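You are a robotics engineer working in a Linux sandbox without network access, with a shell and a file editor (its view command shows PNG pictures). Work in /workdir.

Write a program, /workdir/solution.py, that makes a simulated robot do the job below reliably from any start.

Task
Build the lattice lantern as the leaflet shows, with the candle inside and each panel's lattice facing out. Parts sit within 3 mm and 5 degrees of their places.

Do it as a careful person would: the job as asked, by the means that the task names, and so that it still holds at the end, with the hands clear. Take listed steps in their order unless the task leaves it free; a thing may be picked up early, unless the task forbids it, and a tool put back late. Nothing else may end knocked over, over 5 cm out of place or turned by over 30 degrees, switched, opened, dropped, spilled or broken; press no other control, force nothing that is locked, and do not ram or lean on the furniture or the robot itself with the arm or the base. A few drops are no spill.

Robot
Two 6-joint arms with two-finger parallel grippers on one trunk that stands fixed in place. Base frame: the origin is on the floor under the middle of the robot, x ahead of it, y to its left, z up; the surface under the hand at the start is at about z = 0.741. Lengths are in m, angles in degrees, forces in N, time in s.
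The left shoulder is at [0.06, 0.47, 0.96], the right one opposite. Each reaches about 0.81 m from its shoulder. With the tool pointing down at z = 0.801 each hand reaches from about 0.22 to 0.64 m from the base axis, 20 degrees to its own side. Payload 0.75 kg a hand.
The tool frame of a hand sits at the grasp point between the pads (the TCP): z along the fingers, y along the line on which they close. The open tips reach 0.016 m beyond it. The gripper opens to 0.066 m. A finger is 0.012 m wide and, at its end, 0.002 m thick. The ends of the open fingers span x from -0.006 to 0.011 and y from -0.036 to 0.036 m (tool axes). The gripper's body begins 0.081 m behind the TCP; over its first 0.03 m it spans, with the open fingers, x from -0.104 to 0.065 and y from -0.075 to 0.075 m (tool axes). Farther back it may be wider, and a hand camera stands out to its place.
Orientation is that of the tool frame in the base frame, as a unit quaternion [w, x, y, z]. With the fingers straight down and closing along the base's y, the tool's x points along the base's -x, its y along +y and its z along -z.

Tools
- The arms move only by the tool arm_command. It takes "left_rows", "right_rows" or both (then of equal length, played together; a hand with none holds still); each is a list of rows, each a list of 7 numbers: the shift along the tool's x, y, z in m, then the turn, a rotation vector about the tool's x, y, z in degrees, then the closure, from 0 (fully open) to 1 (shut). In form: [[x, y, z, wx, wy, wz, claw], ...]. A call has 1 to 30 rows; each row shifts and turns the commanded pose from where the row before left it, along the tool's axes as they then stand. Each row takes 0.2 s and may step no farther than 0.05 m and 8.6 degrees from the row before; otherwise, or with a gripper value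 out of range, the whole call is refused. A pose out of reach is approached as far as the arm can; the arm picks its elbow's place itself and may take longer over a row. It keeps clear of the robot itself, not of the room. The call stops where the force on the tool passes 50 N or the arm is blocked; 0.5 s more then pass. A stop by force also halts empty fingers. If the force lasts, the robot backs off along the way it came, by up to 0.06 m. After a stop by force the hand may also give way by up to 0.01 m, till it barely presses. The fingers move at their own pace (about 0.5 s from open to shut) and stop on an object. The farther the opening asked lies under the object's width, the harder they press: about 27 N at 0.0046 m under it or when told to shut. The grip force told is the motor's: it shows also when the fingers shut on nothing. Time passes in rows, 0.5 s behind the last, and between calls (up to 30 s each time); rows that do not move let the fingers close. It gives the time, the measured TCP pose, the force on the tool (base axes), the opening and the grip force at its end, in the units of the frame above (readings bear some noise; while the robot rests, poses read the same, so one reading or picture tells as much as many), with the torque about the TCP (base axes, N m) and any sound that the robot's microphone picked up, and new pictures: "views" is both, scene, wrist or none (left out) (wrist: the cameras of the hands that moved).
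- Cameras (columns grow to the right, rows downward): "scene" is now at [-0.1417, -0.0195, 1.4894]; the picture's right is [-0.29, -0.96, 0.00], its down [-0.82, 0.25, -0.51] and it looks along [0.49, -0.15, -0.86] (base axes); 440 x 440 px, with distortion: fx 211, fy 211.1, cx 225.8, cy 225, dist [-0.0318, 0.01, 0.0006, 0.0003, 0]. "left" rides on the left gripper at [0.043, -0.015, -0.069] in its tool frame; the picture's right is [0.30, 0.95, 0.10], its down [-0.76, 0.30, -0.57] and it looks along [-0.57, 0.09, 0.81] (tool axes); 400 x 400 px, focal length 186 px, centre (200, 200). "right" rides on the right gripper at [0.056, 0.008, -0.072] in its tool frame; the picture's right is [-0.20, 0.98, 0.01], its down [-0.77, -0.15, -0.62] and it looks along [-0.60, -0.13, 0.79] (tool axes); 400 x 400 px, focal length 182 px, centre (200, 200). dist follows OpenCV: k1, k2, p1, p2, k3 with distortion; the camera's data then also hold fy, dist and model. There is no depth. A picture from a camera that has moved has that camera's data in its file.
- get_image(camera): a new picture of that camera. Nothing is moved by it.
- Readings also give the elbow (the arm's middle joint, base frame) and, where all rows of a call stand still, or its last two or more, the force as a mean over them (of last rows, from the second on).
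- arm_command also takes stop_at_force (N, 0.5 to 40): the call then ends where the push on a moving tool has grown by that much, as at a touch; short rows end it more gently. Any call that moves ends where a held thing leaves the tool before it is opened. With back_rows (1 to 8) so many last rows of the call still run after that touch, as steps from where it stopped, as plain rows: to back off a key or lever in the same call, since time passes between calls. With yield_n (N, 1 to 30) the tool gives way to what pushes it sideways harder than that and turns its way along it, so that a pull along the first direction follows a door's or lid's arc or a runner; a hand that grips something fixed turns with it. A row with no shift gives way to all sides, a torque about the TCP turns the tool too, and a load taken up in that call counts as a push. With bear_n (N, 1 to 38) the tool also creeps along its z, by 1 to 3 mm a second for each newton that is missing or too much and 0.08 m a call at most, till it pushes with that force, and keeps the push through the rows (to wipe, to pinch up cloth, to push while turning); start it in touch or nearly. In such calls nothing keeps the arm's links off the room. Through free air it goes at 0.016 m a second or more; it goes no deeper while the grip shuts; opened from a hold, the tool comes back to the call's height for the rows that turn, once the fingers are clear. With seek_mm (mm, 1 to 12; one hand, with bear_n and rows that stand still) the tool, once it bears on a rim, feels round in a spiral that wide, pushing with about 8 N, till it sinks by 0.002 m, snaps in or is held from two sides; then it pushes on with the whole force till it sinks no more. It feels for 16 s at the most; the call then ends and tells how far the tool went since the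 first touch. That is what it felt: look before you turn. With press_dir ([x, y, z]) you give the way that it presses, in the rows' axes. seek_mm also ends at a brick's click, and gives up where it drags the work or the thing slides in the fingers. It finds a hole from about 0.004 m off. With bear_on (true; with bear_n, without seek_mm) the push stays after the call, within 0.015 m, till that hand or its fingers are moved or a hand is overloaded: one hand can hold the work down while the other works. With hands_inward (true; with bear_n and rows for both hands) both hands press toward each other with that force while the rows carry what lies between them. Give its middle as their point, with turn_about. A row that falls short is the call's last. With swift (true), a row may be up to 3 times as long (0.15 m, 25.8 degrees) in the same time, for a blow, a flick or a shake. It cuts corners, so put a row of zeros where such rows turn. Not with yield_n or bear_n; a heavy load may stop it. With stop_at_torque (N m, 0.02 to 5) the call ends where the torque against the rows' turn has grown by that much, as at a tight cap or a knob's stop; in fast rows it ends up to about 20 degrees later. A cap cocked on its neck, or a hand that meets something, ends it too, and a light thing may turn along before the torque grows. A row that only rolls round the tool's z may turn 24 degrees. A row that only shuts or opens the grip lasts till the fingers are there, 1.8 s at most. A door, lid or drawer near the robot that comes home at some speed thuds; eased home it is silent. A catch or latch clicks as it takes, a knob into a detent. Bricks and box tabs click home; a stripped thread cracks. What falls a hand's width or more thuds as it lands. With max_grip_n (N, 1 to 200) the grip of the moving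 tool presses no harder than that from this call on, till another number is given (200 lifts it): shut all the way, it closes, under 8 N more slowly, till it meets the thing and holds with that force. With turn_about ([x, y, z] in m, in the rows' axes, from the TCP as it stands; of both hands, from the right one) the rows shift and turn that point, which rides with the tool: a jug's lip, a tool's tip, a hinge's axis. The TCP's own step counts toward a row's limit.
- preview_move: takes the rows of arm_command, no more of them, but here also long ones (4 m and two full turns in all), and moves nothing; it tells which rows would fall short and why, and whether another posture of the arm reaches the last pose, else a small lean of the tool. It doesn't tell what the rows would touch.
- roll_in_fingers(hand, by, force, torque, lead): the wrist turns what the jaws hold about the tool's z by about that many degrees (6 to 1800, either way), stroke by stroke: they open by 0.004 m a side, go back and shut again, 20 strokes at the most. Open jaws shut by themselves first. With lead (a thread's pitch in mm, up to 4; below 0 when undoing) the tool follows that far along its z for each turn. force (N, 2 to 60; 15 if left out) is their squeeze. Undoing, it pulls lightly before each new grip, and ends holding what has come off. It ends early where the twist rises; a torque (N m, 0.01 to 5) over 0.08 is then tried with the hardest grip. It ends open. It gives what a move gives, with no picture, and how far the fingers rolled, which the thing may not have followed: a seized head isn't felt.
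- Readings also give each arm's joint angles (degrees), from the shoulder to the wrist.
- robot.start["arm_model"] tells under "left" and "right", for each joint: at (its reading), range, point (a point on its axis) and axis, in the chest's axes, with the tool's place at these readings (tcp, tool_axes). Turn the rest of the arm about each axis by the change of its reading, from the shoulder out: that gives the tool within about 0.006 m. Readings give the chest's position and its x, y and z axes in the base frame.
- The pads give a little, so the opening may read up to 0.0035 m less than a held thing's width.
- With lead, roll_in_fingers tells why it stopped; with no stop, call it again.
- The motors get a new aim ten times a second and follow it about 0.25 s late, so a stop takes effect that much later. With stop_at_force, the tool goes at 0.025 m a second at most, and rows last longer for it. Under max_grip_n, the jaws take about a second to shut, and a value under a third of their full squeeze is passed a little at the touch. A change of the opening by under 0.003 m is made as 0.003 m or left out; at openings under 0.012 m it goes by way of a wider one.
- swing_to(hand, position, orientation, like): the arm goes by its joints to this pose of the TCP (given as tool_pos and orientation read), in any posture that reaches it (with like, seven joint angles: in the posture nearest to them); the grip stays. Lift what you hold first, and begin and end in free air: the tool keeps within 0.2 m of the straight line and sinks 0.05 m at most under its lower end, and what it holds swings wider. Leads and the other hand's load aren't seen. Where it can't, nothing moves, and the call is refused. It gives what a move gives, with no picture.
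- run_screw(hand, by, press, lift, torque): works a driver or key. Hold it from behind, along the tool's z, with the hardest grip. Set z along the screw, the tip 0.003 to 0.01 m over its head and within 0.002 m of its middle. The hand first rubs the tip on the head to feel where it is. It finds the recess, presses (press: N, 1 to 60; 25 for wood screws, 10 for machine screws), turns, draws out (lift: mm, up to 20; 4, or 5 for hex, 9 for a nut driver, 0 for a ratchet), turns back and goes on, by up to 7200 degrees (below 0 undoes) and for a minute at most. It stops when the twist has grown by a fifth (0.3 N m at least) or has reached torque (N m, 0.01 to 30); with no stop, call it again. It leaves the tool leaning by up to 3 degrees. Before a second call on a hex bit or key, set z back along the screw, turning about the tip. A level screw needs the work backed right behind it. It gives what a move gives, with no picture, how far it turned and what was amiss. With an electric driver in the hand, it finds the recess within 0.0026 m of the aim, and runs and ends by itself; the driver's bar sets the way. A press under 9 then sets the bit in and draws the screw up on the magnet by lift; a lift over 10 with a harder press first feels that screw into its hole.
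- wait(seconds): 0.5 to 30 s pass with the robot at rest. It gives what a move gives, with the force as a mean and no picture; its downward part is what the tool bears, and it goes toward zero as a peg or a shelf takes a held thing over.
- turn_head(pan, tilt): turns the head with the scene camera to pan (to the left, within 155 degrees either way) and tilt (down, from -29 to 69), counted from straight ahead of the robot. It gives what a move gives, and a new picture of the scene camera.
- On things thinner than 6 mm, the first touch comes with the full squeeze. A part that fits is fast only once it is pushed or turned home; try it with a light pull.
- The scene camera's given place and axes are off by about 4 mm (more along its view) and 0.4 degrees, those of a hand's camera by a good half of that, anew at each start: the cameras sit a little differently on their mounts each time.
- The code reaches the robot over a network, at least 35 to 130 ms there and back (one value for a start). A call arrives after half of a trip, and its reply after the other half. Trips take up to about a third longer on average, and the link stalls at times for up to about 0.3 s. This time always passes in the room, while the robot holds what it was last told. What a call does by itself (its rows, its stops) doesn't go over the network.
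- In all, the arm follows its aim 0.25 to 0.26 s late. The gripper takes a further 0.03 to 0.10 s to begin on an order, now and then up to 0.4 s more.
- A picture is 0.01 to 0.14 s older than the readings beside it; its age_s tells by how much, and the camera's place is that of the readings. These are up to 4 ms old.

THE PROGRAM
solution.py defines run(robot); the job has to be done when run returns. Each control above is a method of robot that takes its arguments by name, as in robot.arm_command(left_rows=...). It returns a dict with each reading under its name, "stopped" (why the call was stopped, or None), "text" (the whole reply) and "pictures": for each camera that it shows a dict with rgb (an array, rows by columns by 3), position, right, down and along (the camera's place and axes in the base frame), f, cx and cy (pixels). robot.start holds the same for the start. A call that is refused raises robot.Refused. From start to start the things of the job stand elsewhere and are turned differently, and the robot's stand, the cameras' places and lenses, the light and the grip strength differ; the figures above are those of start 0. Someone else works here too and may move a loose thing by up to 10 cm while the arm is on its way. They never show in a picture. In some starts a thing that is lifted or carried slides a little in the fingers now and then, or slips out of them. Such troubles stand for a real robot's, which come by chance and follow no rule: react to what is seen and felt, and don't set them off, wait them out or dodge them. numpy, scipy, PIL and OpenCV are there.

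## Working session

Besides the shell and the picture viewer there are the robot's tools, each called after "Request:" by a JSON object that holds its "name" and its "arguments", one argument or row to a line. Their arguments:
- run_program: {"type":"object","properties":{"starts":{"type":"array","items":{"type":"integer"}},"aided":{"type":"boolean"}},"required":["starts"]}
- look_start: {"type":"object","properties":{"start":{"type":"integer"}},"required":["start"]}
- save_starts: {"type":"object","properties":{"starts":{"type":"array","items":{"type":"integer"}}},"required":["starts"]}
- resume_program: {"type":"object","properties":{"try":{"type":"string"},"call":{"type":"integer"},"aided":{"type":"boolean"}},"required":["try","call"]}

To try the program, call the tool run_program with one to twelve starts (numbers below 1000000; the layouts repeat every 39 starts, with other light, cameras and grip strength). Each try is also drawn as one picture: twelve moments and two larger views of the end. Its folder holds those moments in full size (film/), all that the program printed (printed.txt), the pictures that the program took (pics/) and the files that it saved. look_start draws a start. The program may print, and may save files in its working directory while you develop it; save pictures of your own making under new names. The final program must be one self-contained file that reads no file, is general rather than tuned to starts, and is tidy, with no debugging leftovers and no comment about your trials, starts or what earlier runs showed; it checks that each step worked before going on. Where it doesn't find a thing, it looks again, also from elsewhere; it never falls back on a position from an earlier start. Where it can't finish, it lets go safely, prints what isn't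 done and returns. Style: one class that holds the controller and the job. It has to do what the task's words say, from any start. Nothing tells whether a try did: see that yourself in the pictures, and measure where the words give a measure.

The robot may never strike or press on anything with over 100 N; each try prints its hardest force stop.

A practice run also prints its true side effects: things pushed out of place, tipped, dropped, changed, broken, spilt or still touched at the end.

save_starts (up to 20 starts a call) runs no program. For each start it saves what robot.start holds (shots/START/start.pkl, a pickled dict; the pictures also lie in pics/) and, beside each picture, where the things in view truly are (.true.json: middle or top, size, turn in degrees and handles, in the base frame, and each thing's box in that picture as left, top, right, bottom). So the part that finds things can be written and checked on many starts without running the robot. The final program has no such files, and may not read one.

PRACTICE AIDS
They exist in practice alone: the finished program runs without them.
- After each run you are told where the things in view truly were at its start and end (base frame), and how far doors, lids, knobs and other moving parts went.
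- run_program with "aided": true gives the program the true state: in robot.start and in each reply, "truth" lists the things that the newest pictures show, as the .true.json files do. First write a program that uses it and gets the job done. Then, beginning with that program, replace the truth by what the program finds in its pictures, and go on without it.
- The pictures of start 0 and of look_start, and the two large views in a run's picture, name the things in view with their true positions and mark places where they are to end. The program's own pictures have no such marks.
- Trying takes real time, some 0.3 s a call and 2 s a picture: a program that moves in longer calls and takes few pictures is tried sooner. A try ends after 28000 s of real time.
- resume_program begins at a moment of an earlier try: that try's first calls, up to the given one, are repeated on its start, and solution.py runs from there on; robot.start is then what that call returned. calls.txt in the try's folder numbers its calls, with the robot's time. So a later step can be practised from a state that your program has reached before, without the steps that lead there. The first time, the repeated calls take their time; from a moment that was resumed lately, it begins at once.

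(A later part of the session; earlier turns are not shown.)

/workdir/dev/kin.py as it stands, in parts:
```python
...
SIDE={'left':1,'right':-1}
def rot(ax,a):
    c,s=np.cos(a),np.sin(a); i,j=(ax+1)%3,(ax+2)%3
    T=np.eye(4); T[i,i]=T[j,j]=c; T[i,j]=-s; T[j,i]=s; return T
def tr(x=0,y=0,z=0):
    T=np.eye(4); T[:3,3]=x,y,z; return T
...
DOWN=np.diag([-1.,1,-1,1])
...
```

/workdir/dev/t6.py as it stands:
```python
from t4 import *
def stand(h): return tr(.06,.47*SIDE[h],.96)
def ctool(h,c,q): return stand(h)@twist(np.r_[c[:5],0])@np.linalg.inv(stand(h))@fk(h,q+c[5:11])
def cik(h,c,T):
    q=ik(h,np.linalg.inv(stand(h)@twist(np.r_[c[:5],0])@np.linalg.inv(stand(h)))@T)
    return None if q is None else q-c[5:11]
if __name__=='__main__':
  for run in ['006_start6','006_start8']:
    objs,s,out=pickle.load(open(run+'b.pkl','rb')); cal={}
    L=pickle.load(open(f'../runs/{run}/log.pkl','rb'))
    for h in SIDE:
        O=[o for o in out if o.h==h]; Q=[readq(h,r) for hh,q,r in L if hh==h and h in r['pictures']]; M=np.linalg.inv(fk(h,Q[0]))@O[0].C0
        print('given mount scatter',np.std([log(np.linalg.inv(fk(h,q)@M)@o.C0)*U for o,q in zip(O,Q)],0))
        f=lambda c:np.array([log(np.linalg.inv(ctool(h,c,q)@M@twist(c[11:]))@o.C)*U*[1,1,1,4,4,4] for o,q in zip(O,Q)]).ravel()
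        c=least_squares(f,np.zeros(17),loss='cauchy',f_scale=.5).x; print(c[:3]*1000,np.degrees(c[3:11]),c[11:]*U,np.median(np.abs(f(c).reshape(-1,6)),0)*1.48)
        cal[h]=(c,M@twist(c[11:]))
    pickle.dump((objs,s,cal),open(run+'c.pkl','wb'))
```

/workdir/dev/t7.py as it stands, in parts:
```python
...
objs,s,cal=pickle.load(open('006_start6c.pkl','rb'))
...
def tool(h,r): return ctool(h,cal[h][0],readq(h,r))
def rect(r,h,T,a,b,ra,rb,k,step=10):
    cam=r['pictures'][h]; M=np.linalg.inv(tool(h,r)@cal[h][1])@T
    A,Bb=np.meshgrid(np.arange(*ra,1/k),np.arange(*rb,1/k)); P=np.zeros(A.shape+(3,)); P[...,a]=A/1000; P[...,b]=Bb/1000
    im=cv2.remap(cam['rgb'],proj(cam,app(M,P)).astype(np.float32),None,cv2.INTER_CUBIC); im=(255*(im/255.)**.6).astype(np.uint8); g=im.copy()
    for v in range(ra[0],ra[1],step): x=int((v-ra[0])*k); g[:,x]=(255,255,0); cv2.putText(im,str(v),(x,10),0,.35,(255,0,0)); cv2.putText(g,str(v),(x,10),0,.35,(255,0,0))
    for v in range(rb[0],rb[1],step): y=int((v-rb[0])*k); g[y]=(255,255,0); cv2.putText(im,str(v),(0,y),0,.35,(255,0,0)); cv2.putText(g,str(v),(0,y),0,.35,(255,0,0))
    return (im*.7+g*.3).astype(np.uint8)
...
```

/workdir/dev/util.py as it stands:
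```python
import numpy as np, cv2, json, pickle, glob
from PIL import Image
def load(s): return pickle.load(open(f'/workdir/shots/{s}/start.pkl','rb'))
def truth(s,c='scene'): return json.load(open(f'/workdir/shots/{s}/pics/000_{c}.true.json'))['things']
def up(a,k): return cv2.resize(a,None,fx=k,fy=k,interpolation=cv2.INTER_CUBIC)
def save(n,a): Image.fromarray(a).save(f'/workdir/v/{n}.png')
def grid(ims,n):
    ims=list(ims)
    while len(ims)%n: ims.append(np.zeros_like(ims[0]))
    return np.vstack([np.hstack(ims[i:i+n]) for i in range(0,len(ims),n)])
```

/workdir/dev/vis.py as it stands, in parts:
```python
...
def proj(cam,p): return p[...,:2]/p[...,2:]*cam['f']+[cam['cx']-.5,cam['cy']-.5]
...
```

View /workdir/v/a.png

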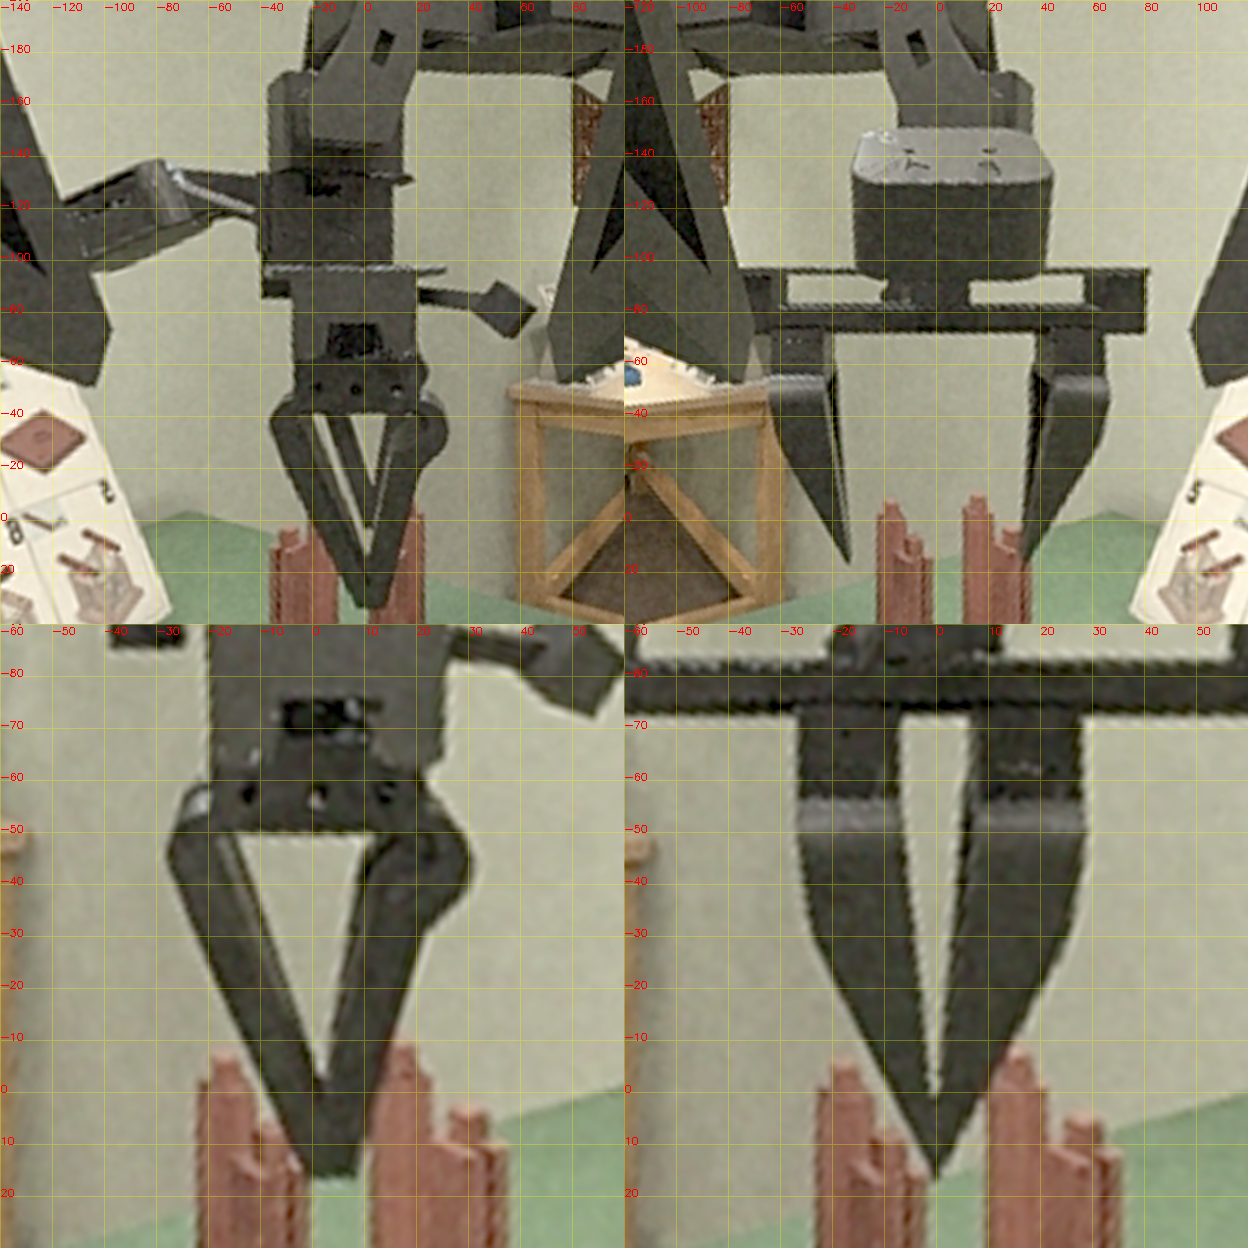

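View /workdir/v/b.png

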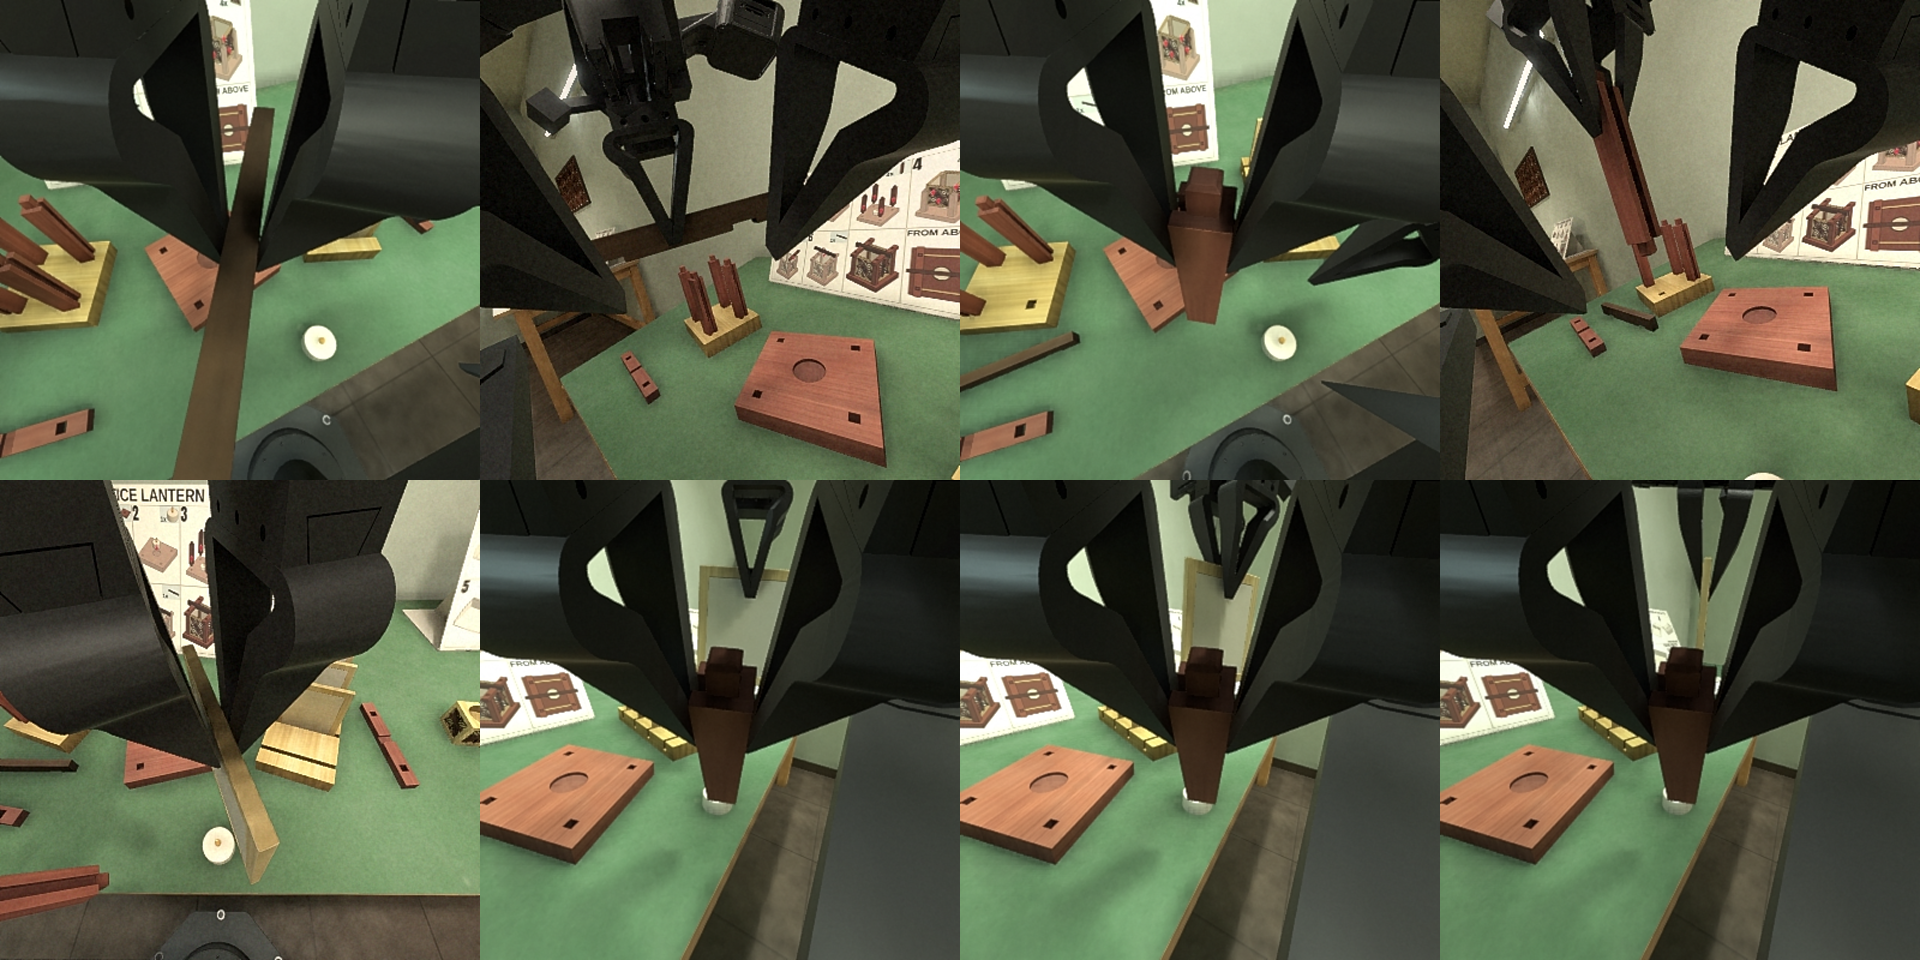

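```bash
cd /workdir/dev; cat > t8.py <<'E'
from t7 import *
b=[r for t,q,r in L if t=='bar']; p=[r for t,q,r in L if t=='post']
L6=pickle.load(open('../runs/006_start6/log.pkl','rb'))
def best(P,lo):
    B=[]
    for h,q,r in L6+L:
        for h in SIDE:
          if h in r.get('pictures',{}):
            C=tool(h,r)@cal[h][1]; u=proj(r['pictures'][h],app(np.linalg.inv(C),P)); v=C[:3,3]-P; d=np.linalg.norm(v)
            if 40<u[0]<360 and 30<u[1]<135 and app(np.linalg.inv(C),P)[2]>0: B.append((np.hypot(*v[:2])/d/d,h,r,np.arctan2(v[1],v[0])))
    return max(B,key=lambda x:x[0])[1:]
z=objs[0].T[2,3]-.011*s
P=np.array([.3,-.039,z]); h,r,a=best(P,0); c=rect(r,h,tr(*P)@rot(2,a)@DOWN,1,2,(-30,30),(-45,15),8,5)
P=objs[0].T[:3,3]+[0,0,.011]; h,r,a=best(P,0); e=rect(r,h,tr(*P)@rot(2,a)@tr(-.0204)@DOWN,1,2,(-15,15),(-15,15),16,5)
save('a',np.vstack([rect(b[0],'right',tool('left',b[0])@tr(y=.006),0,2,(-90,90),(-15,30),8,5),np.hstack([rect(p[0],'right',tool('left',p[0])@tr(y=.005),0,2,(-20,20),(80,120),12,5),c,e])]))
E
python3 t8.py
cat > t9.py <<'E'
from util import *
from kin import *
def layout(s):
    T=[]
    for c in('scene','left','right'):
        for x in truth(s,c):
            if not any(x['centre']==y['centre'] for y in T): T.append(x)
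    return T
def margin(h,T):
    w=T[:3,3]-.1998*T[:3,2]-[.06,.47*SIDE[h],.96]; return .6058-np.linalg.norm(w)
if __name__=='__main__':
  for s in range(39):
    o={}
    for x in layout(s):
        n=x['name']; z=x['foot_top_z'][1]
        cfg={'lattice panel':([0],75,-.01+.035),'grooved post':([0,90],75,-.03+.03),'top rail':([0],45,.03),'dark handle bar':([0],45,.03),'lantern base':([0,90],45,.04)}.get(n)
        if not cfg: continue
        m=[max(margin(h,tr(*x['centre'][:2],z+cfg[2])@rot(2,np.radians(x['yaw']+a))@rot(1,np.radians(t))@DOWN) for a in cfg[0] for t in range(-cfg[1],cfg[1]+1,15)) for h in SIDE]
        o.setdefault(n[-4:],[]).append(m)
    print(s,*[k+' '+','.join('%d/%d'%(a*100,b*100) for a,b in (v if k!='post' else [np.min(v,0)])) for k,v in o.items()],sep=' | ')
E
python3 t9.py
```

```text
0 | base 7/17 | post 13/-1 | anel 1/32,0/27,-2/21,-4/16 | rail -43/26,-12/-1 |  bar 28/3
1 | base 9/6 | post 22/-12 | anel 0/35,-3/30,-6/25,-11/20 | rail -8/15,39/-19 |  bar 25/3
2 | base 16/8 | post 11/-17 | anel 5/26,1/21,-2/15,-6/9 | rail -27/25,18/-11 |  bar 29/-10
3 | base 12/14 | post 28/-12 | anel 1/26,0/20,-1/14,-4/9 | rail 32/-10,9/-22 |  bar -20/8
4 | base 17/4 | post 37/-4 | anel 9/28,6/23,3/18,0/12 | rail 20/-24,-24/38 |  bar 25/19
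5 | base 9/-6 | post 32/-11 | anel 8/11,4/5,0/0,-4/-5 | rail 10/-28,2/27 |  bar 22/-2
6 | base 15/5 | post 25/-10 | anel 1/26,-3/22,-8/17,-13/12 | rail -21/28,32/-7 |  bar 28/-8
7 | base 22/5 | post 30/-13 | anel 10/23,8/17,6/11,4/6 | rail 35/-13,-17/34 |  bar 37/-29
8 | base 17/9 | post 13/-8 | anel 11/30,7/27,2/23,-1/18 | rail -16/26,28/-19 |  bar 32/-6
9 | base 14/-5 | post 20/-20 | anel 7/21,4/16,1/10,-2/5 | rail 40/-12,14/15 |  bar 0/2
10 | base 7/16 | post 20/-2 | anel 1/28,0/22,-1/17,-4/12 | rail -27/28,28/2 |  bar 31/9
11 | base 1/18 | post 16/-8 | anel -2/36,-4/30,-7/25,-10/20 | rail 18/4,-32/26 |  bar 31/-19
12 | base 10/3 | post 28/-21 | anel 11/25,8/20,5/14,2/8 | rail 18/13,44/-16 |  bar -16/36
13 | base 14/4 | post 18/-22 | anel 12/28,8/24,4/19,0/15 | rail 22/-13,18/-23 |  bar -12/9
14 | base 8/5 | post 17/-17 | anel -1/18,-5/13,-9/7,-14/1 | rail 24/8,24/-5 |  bar -16/31
15 | base 14/-1 | post 24/-19 | anel 10/22,5/18,1/14,-3/10 | rail 29/-33,-16/29 |  bar 37/-23
16 | base 5/6 | post 28/-16 | anel 4/28,1/22,-1/17,-5/12 | rail -26/29,20/0 |  bar 31/-18
17 | base 19/2 | post 28/-16 | anel 16/25,12/21,8/17,4/12 | rail 28/0,-11/6 |  bar 31/-32
18 | base 0/5 | post 27/-5 | anel -6/32,-11/27,-16/22,-21/17 | rail 10/30,15/14 |  bar 27/11
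19 | base 21/0 | post 35/-15 | anel 16/22,14/16,11/11,9/6 | rail -4/19,51/-30 |  bar 42/-5
20 | base 7/12 | post 19/0 | anel 5/36,2/30,0/25,-3/19 | rail 11/33,39/4 |  bar -24/28
21 | base 5/4 | post 15/-7 | anel -2/15,-3/10,-4/5,-6/0 | rail 21/14,35/-9 |  bar -32/28
22 | base 16/-7 | post 26/-26 | anel 6/20,2/15,-1/10,-6/5 | rail 22/-45,20/2 |  bar -9/13
23 | base 11/23 | post 11/-12 | anel 3/33,1/28,0/22,-3/16 | rail 26/1,-37/17 |  bar 0/-4
24 | base 13/13 | post 12/-8 | anel -4/32,-9/28,-14/23,-19/19 | rail -27/45,14/28 |  bar 34/0
25 | base 17/-2 | post 25/-21 | anel 14/14,10/9,6/4,2/0 | rail 23/-1,33/-5 |  bar -11/14
26 | base 5/7 | post 12/-14 | anel -4/17,-4/11,-4/6,-5/1 | rail 25/8,-32/24 |  bar 36/-24
27 | base 5/16 | post 14/-7 | anel 2/36,-1/30,-5/24,-9/18 | rail 34/-6,-24/36 |  bar 15/2
28 | base 16/-6 | post 19/-22 | anel 14/15,10/10,6/4,2/0 | rail 43/-32,25/-8 |  bar -9/14
29 | base 6/9 | post 21/-15 | anel -3/36,-9/34,-14/31,-20/27 | rail 33/-1,-24/42 |  bar 24/-5
30 | base -2/3 | post 16/-8 | anel -9/32,-14/26,-19/21,-25/15 | rail 23/1,0/21 |  bar -16/13
31 | base 5/18 | post 20/-8 | anel 0/34,-3/29,-6/23,-10/17 | rail 37/-8,16/5 |  bar -14/10
32 | base 0/13 | post 15/-1 | anel -1/33,-5/27,-8/21,-12/16 | rail 11/9,-27/44 |  bar 31/-3
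33 | base 8/22 | post 10/-11 | anel 0/34,-4/29,-8/24,-13/18 | rail -17/30,32/-25 |  bar 18/4
34 | base 6/5 | post 15/-11 | anel 9/34,5/28,2/23,-1/18 | rail 7/13,-27/28 |  bar 38/-25
35 | base 16/14 | post 7/-16 | anel 4/27,0/23,-3/18,-7/13 | rail 27/-19,-24/37 |  bar 29/-1
36 | base 4/7 | post 21/-9 | anel 6/40,2/36,-2/32,-6/27 | rail -22/24,20/-2 |  bar 11/9
37 | base 9/8 | post 20/-10 | anel 2/24,0/18,-2/12,-6/6 | rail 2/-18,-28/38 |  bar 33/-7
38 | base 6/13 | post 18/-12 | anel -1/18,-2/13,-3/8,-5/3 | rail 26/0,-22/31 |  bar 20/-4
```

View /workdir/v/a.png

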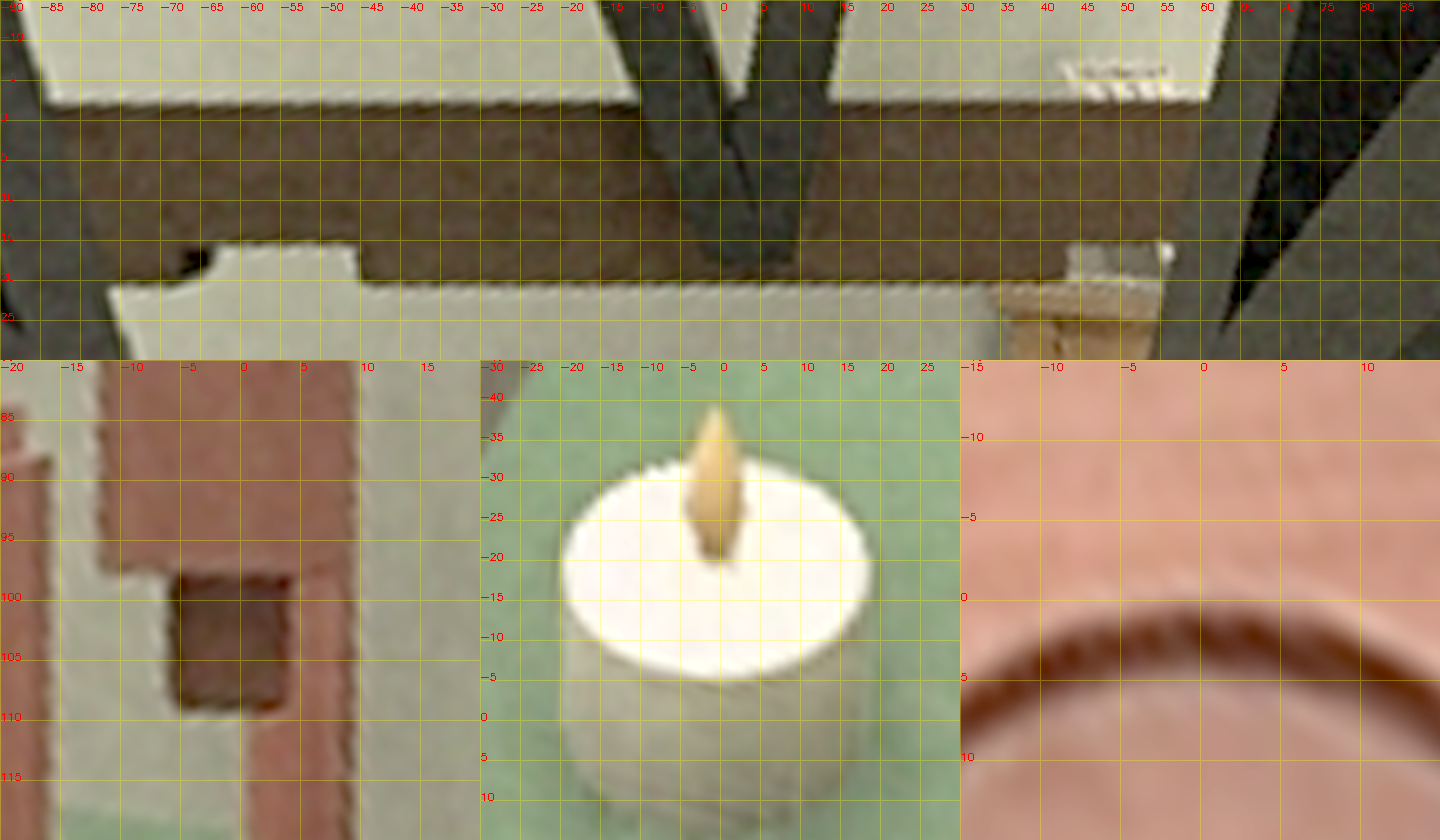

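```bash
cd /workdir; ls; ls dev; wc -l dev/*.py; cat dev/kin.py dev/guard.py dev/util.py
```

```text
dev
pics
runs
shots
solution.py
start0
v
006_start6.pkl
006_start6b.pkl
006_start6c.pkl
006_start8.pkl
006_start8b.pkl
006_start8c.pkl
__pycache__
drive.py
guard.py
kin.py
o8
t1.py
t2.py
t3.py
t4.py
t5.py
t6.py
t7.py
t8.py
t9.py
util.py
vis.py
   30 dev/drive.py
    8 dev/guard.py
   44 dev/kin.py
   29 dev/t1.py
   24 dev/t2.py
   46 dev/t3.py
   40 dev/t4.py
    8 dev/t5.py
   17 dev/t6.py
   16 dev/t7.py
   15 dev/t8.py
   20 dev/t9.py
   10 dev/util.py
  107 dev/vis.py
  414 total
import numpy as np
from scipy.spatial.transform import Rotation as Rot
SIDE={'left':1,'right':-1}
def rot(ax,a):
    c,s=np.cos(a),np.sin(a); i,j=(ax+1)%3,(ax+2)%3
    T=np.eye(4); T[i,i]=T[j,j]=c; T[i,j]=-s; T[j,i]=s; return T
def tr(x=0,y=0,z=0):
    T=np.eye(4); T[:3,3]=x,y,z; return T
TOOL=np.array([[0,0,1,0],[0,1,0,0],[-1,0,0,0],[0,0,0,1.]])
def frames(h,q):
    A=tr(.06,.47*SIDE[h],.96)@rot(2,q[0]); B=A@rot(1,q[1]); C=B@tr(.05955,0,.3)@rot(1,q[2]-np.pi/2)
    D=C@rot(0,q[3]); E=D@tr(.3)@rot(1,q[4]); F=E@rot(0,q[5]); return [A,B,C,D,E,F,F@tr(.1998)@TOOL]
def fk(h,q): return frames(h,q)[-1]
def joints(h,r):
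    a=np.radians(r[h+'_joint angles'])[[0,1,3,4,5,6]]; s=-SIDE[h]
    return a*[s,1,1,s,1,s]
def pose(h,r):
    q=r[h+'_orientation']; T=np.eye(4); T[:3,:3]=Rot.from_quat([*q[1:],q[0]]).as_matrix(); T[:3,3]=r[h+'_tool_pos']; return T
def ik(h,T,flip=1):
    w=T[:3,3]-.1998*T[:3,2]-[.06,.47*SIDE[h],.96]
    L1=np.hypot(.3,.05955); L2=.3; off=np.arctan2(.05955,.3)
    r=np.hypot(w[0],w[1]); d=np.linalg.norm(w)
    if d>L1+L2: return None
    q1=np.arctan2(w[1],w[0]); a=np.arccos((L1*L1+d*d-L2*L2)/(2*L1*d)); b=np.arccos((d*d-L1*L1-L2*L2)/(2*L1*L2))
    q2=np.arctan2(r,w[2])-a-off; q3=b+off
    M=(rot(2,q1)@rot(1,q2+q3-np.pi/2)).T[:3,:3]@T[:3,:3]@TOOL[:3,:3].T
    q5=flip*np.arccos(np.clip(M[0,0],-1,1)); q4=np.arctan2(flip*M[1,0],-flip*M[2,0]); q6=np.arctan2(flip*M[0,1],flip*M[0,2])
    return np.array([q1,q2,q3,q4,q5,q6])
def row(A,B,g):
    D=np.linalg.inv(A)@B
    return [float(x) for x in (*D[:3,3],*Rot.from_matrix(D[:3,:3]).as_rotvec(degrees=True),g)]
def quat(T):
    q=Rot.from_matrix(T[:3,:3]).as_quat(); return [float(q[3]),*map(float,q[:3])]
def campose(c):
    T=np.eye(4); U,_,V=np.linalg.svd(np.array([c['right'],c['down'],c['along']]).T); T[:3,:3]=U@V; T[:3,3]=c['position']; return T
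DOWN=np.diag([-1.,1,-1,1])
AX=[2,1,1,0,1,0]
def jac(h,q):
    F=frames(h,q); p=F[6][:3,3]
    return np.array([[*np.cross(f[:3,a],p-f[:3,3]),*f[:3,a]] for f,a in zip(F,AX)]).T
def readq(h,r):
    q=joints(h,r); T=pose(h,r); A=fk(h,q); e=np.r_[T[:3,3]-A[:3,3],Rot.from_matrix(T[:3,:3]@A[:3,:3].T).as_rotvec()]
    w=np.array([8,8,8,1,1,1.]); J=jac(h,q)*w[:,None]
    return q+np.linalg.solve(J.T@J+np.eye(6),J.T@(e*w))
import threading, os
def watchdog(sec,fn=None):
    def die():
        try:
            print('WATCHDOG',flush=True)
            if fn: fn()
        finally: os._exit(1)
    t=threading.Timer(sec,die); t.daemon=True; t.start(); return t
import numpy as np, cv2, json, pickle, glob
from PIL import Image
def load(s): return pickle.load(open(f'/workdir/shots/{s}/start.pkl','rb'))
def truth(s,c='scene'): return json.load(open(f'/workdir/shots/{s}/pics/000_{c}.true.json'))['things']
def up(a,k): return cv2.resize(a,None,fx=k,fy=k,interpolation=cv2.INTER_CUBIC)
def save(n,a): Image.fromarray(a).save(f'/workdir/v/{n}.png')
def grid(ims,n):
    ims=list(ims)
    while len(ims)%n: ims.append(np.zeros_like(ims[0]))
    return np.vstack([np.hstack(ims[i:i+n]) for i in range(0,len(ims),n)])
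```

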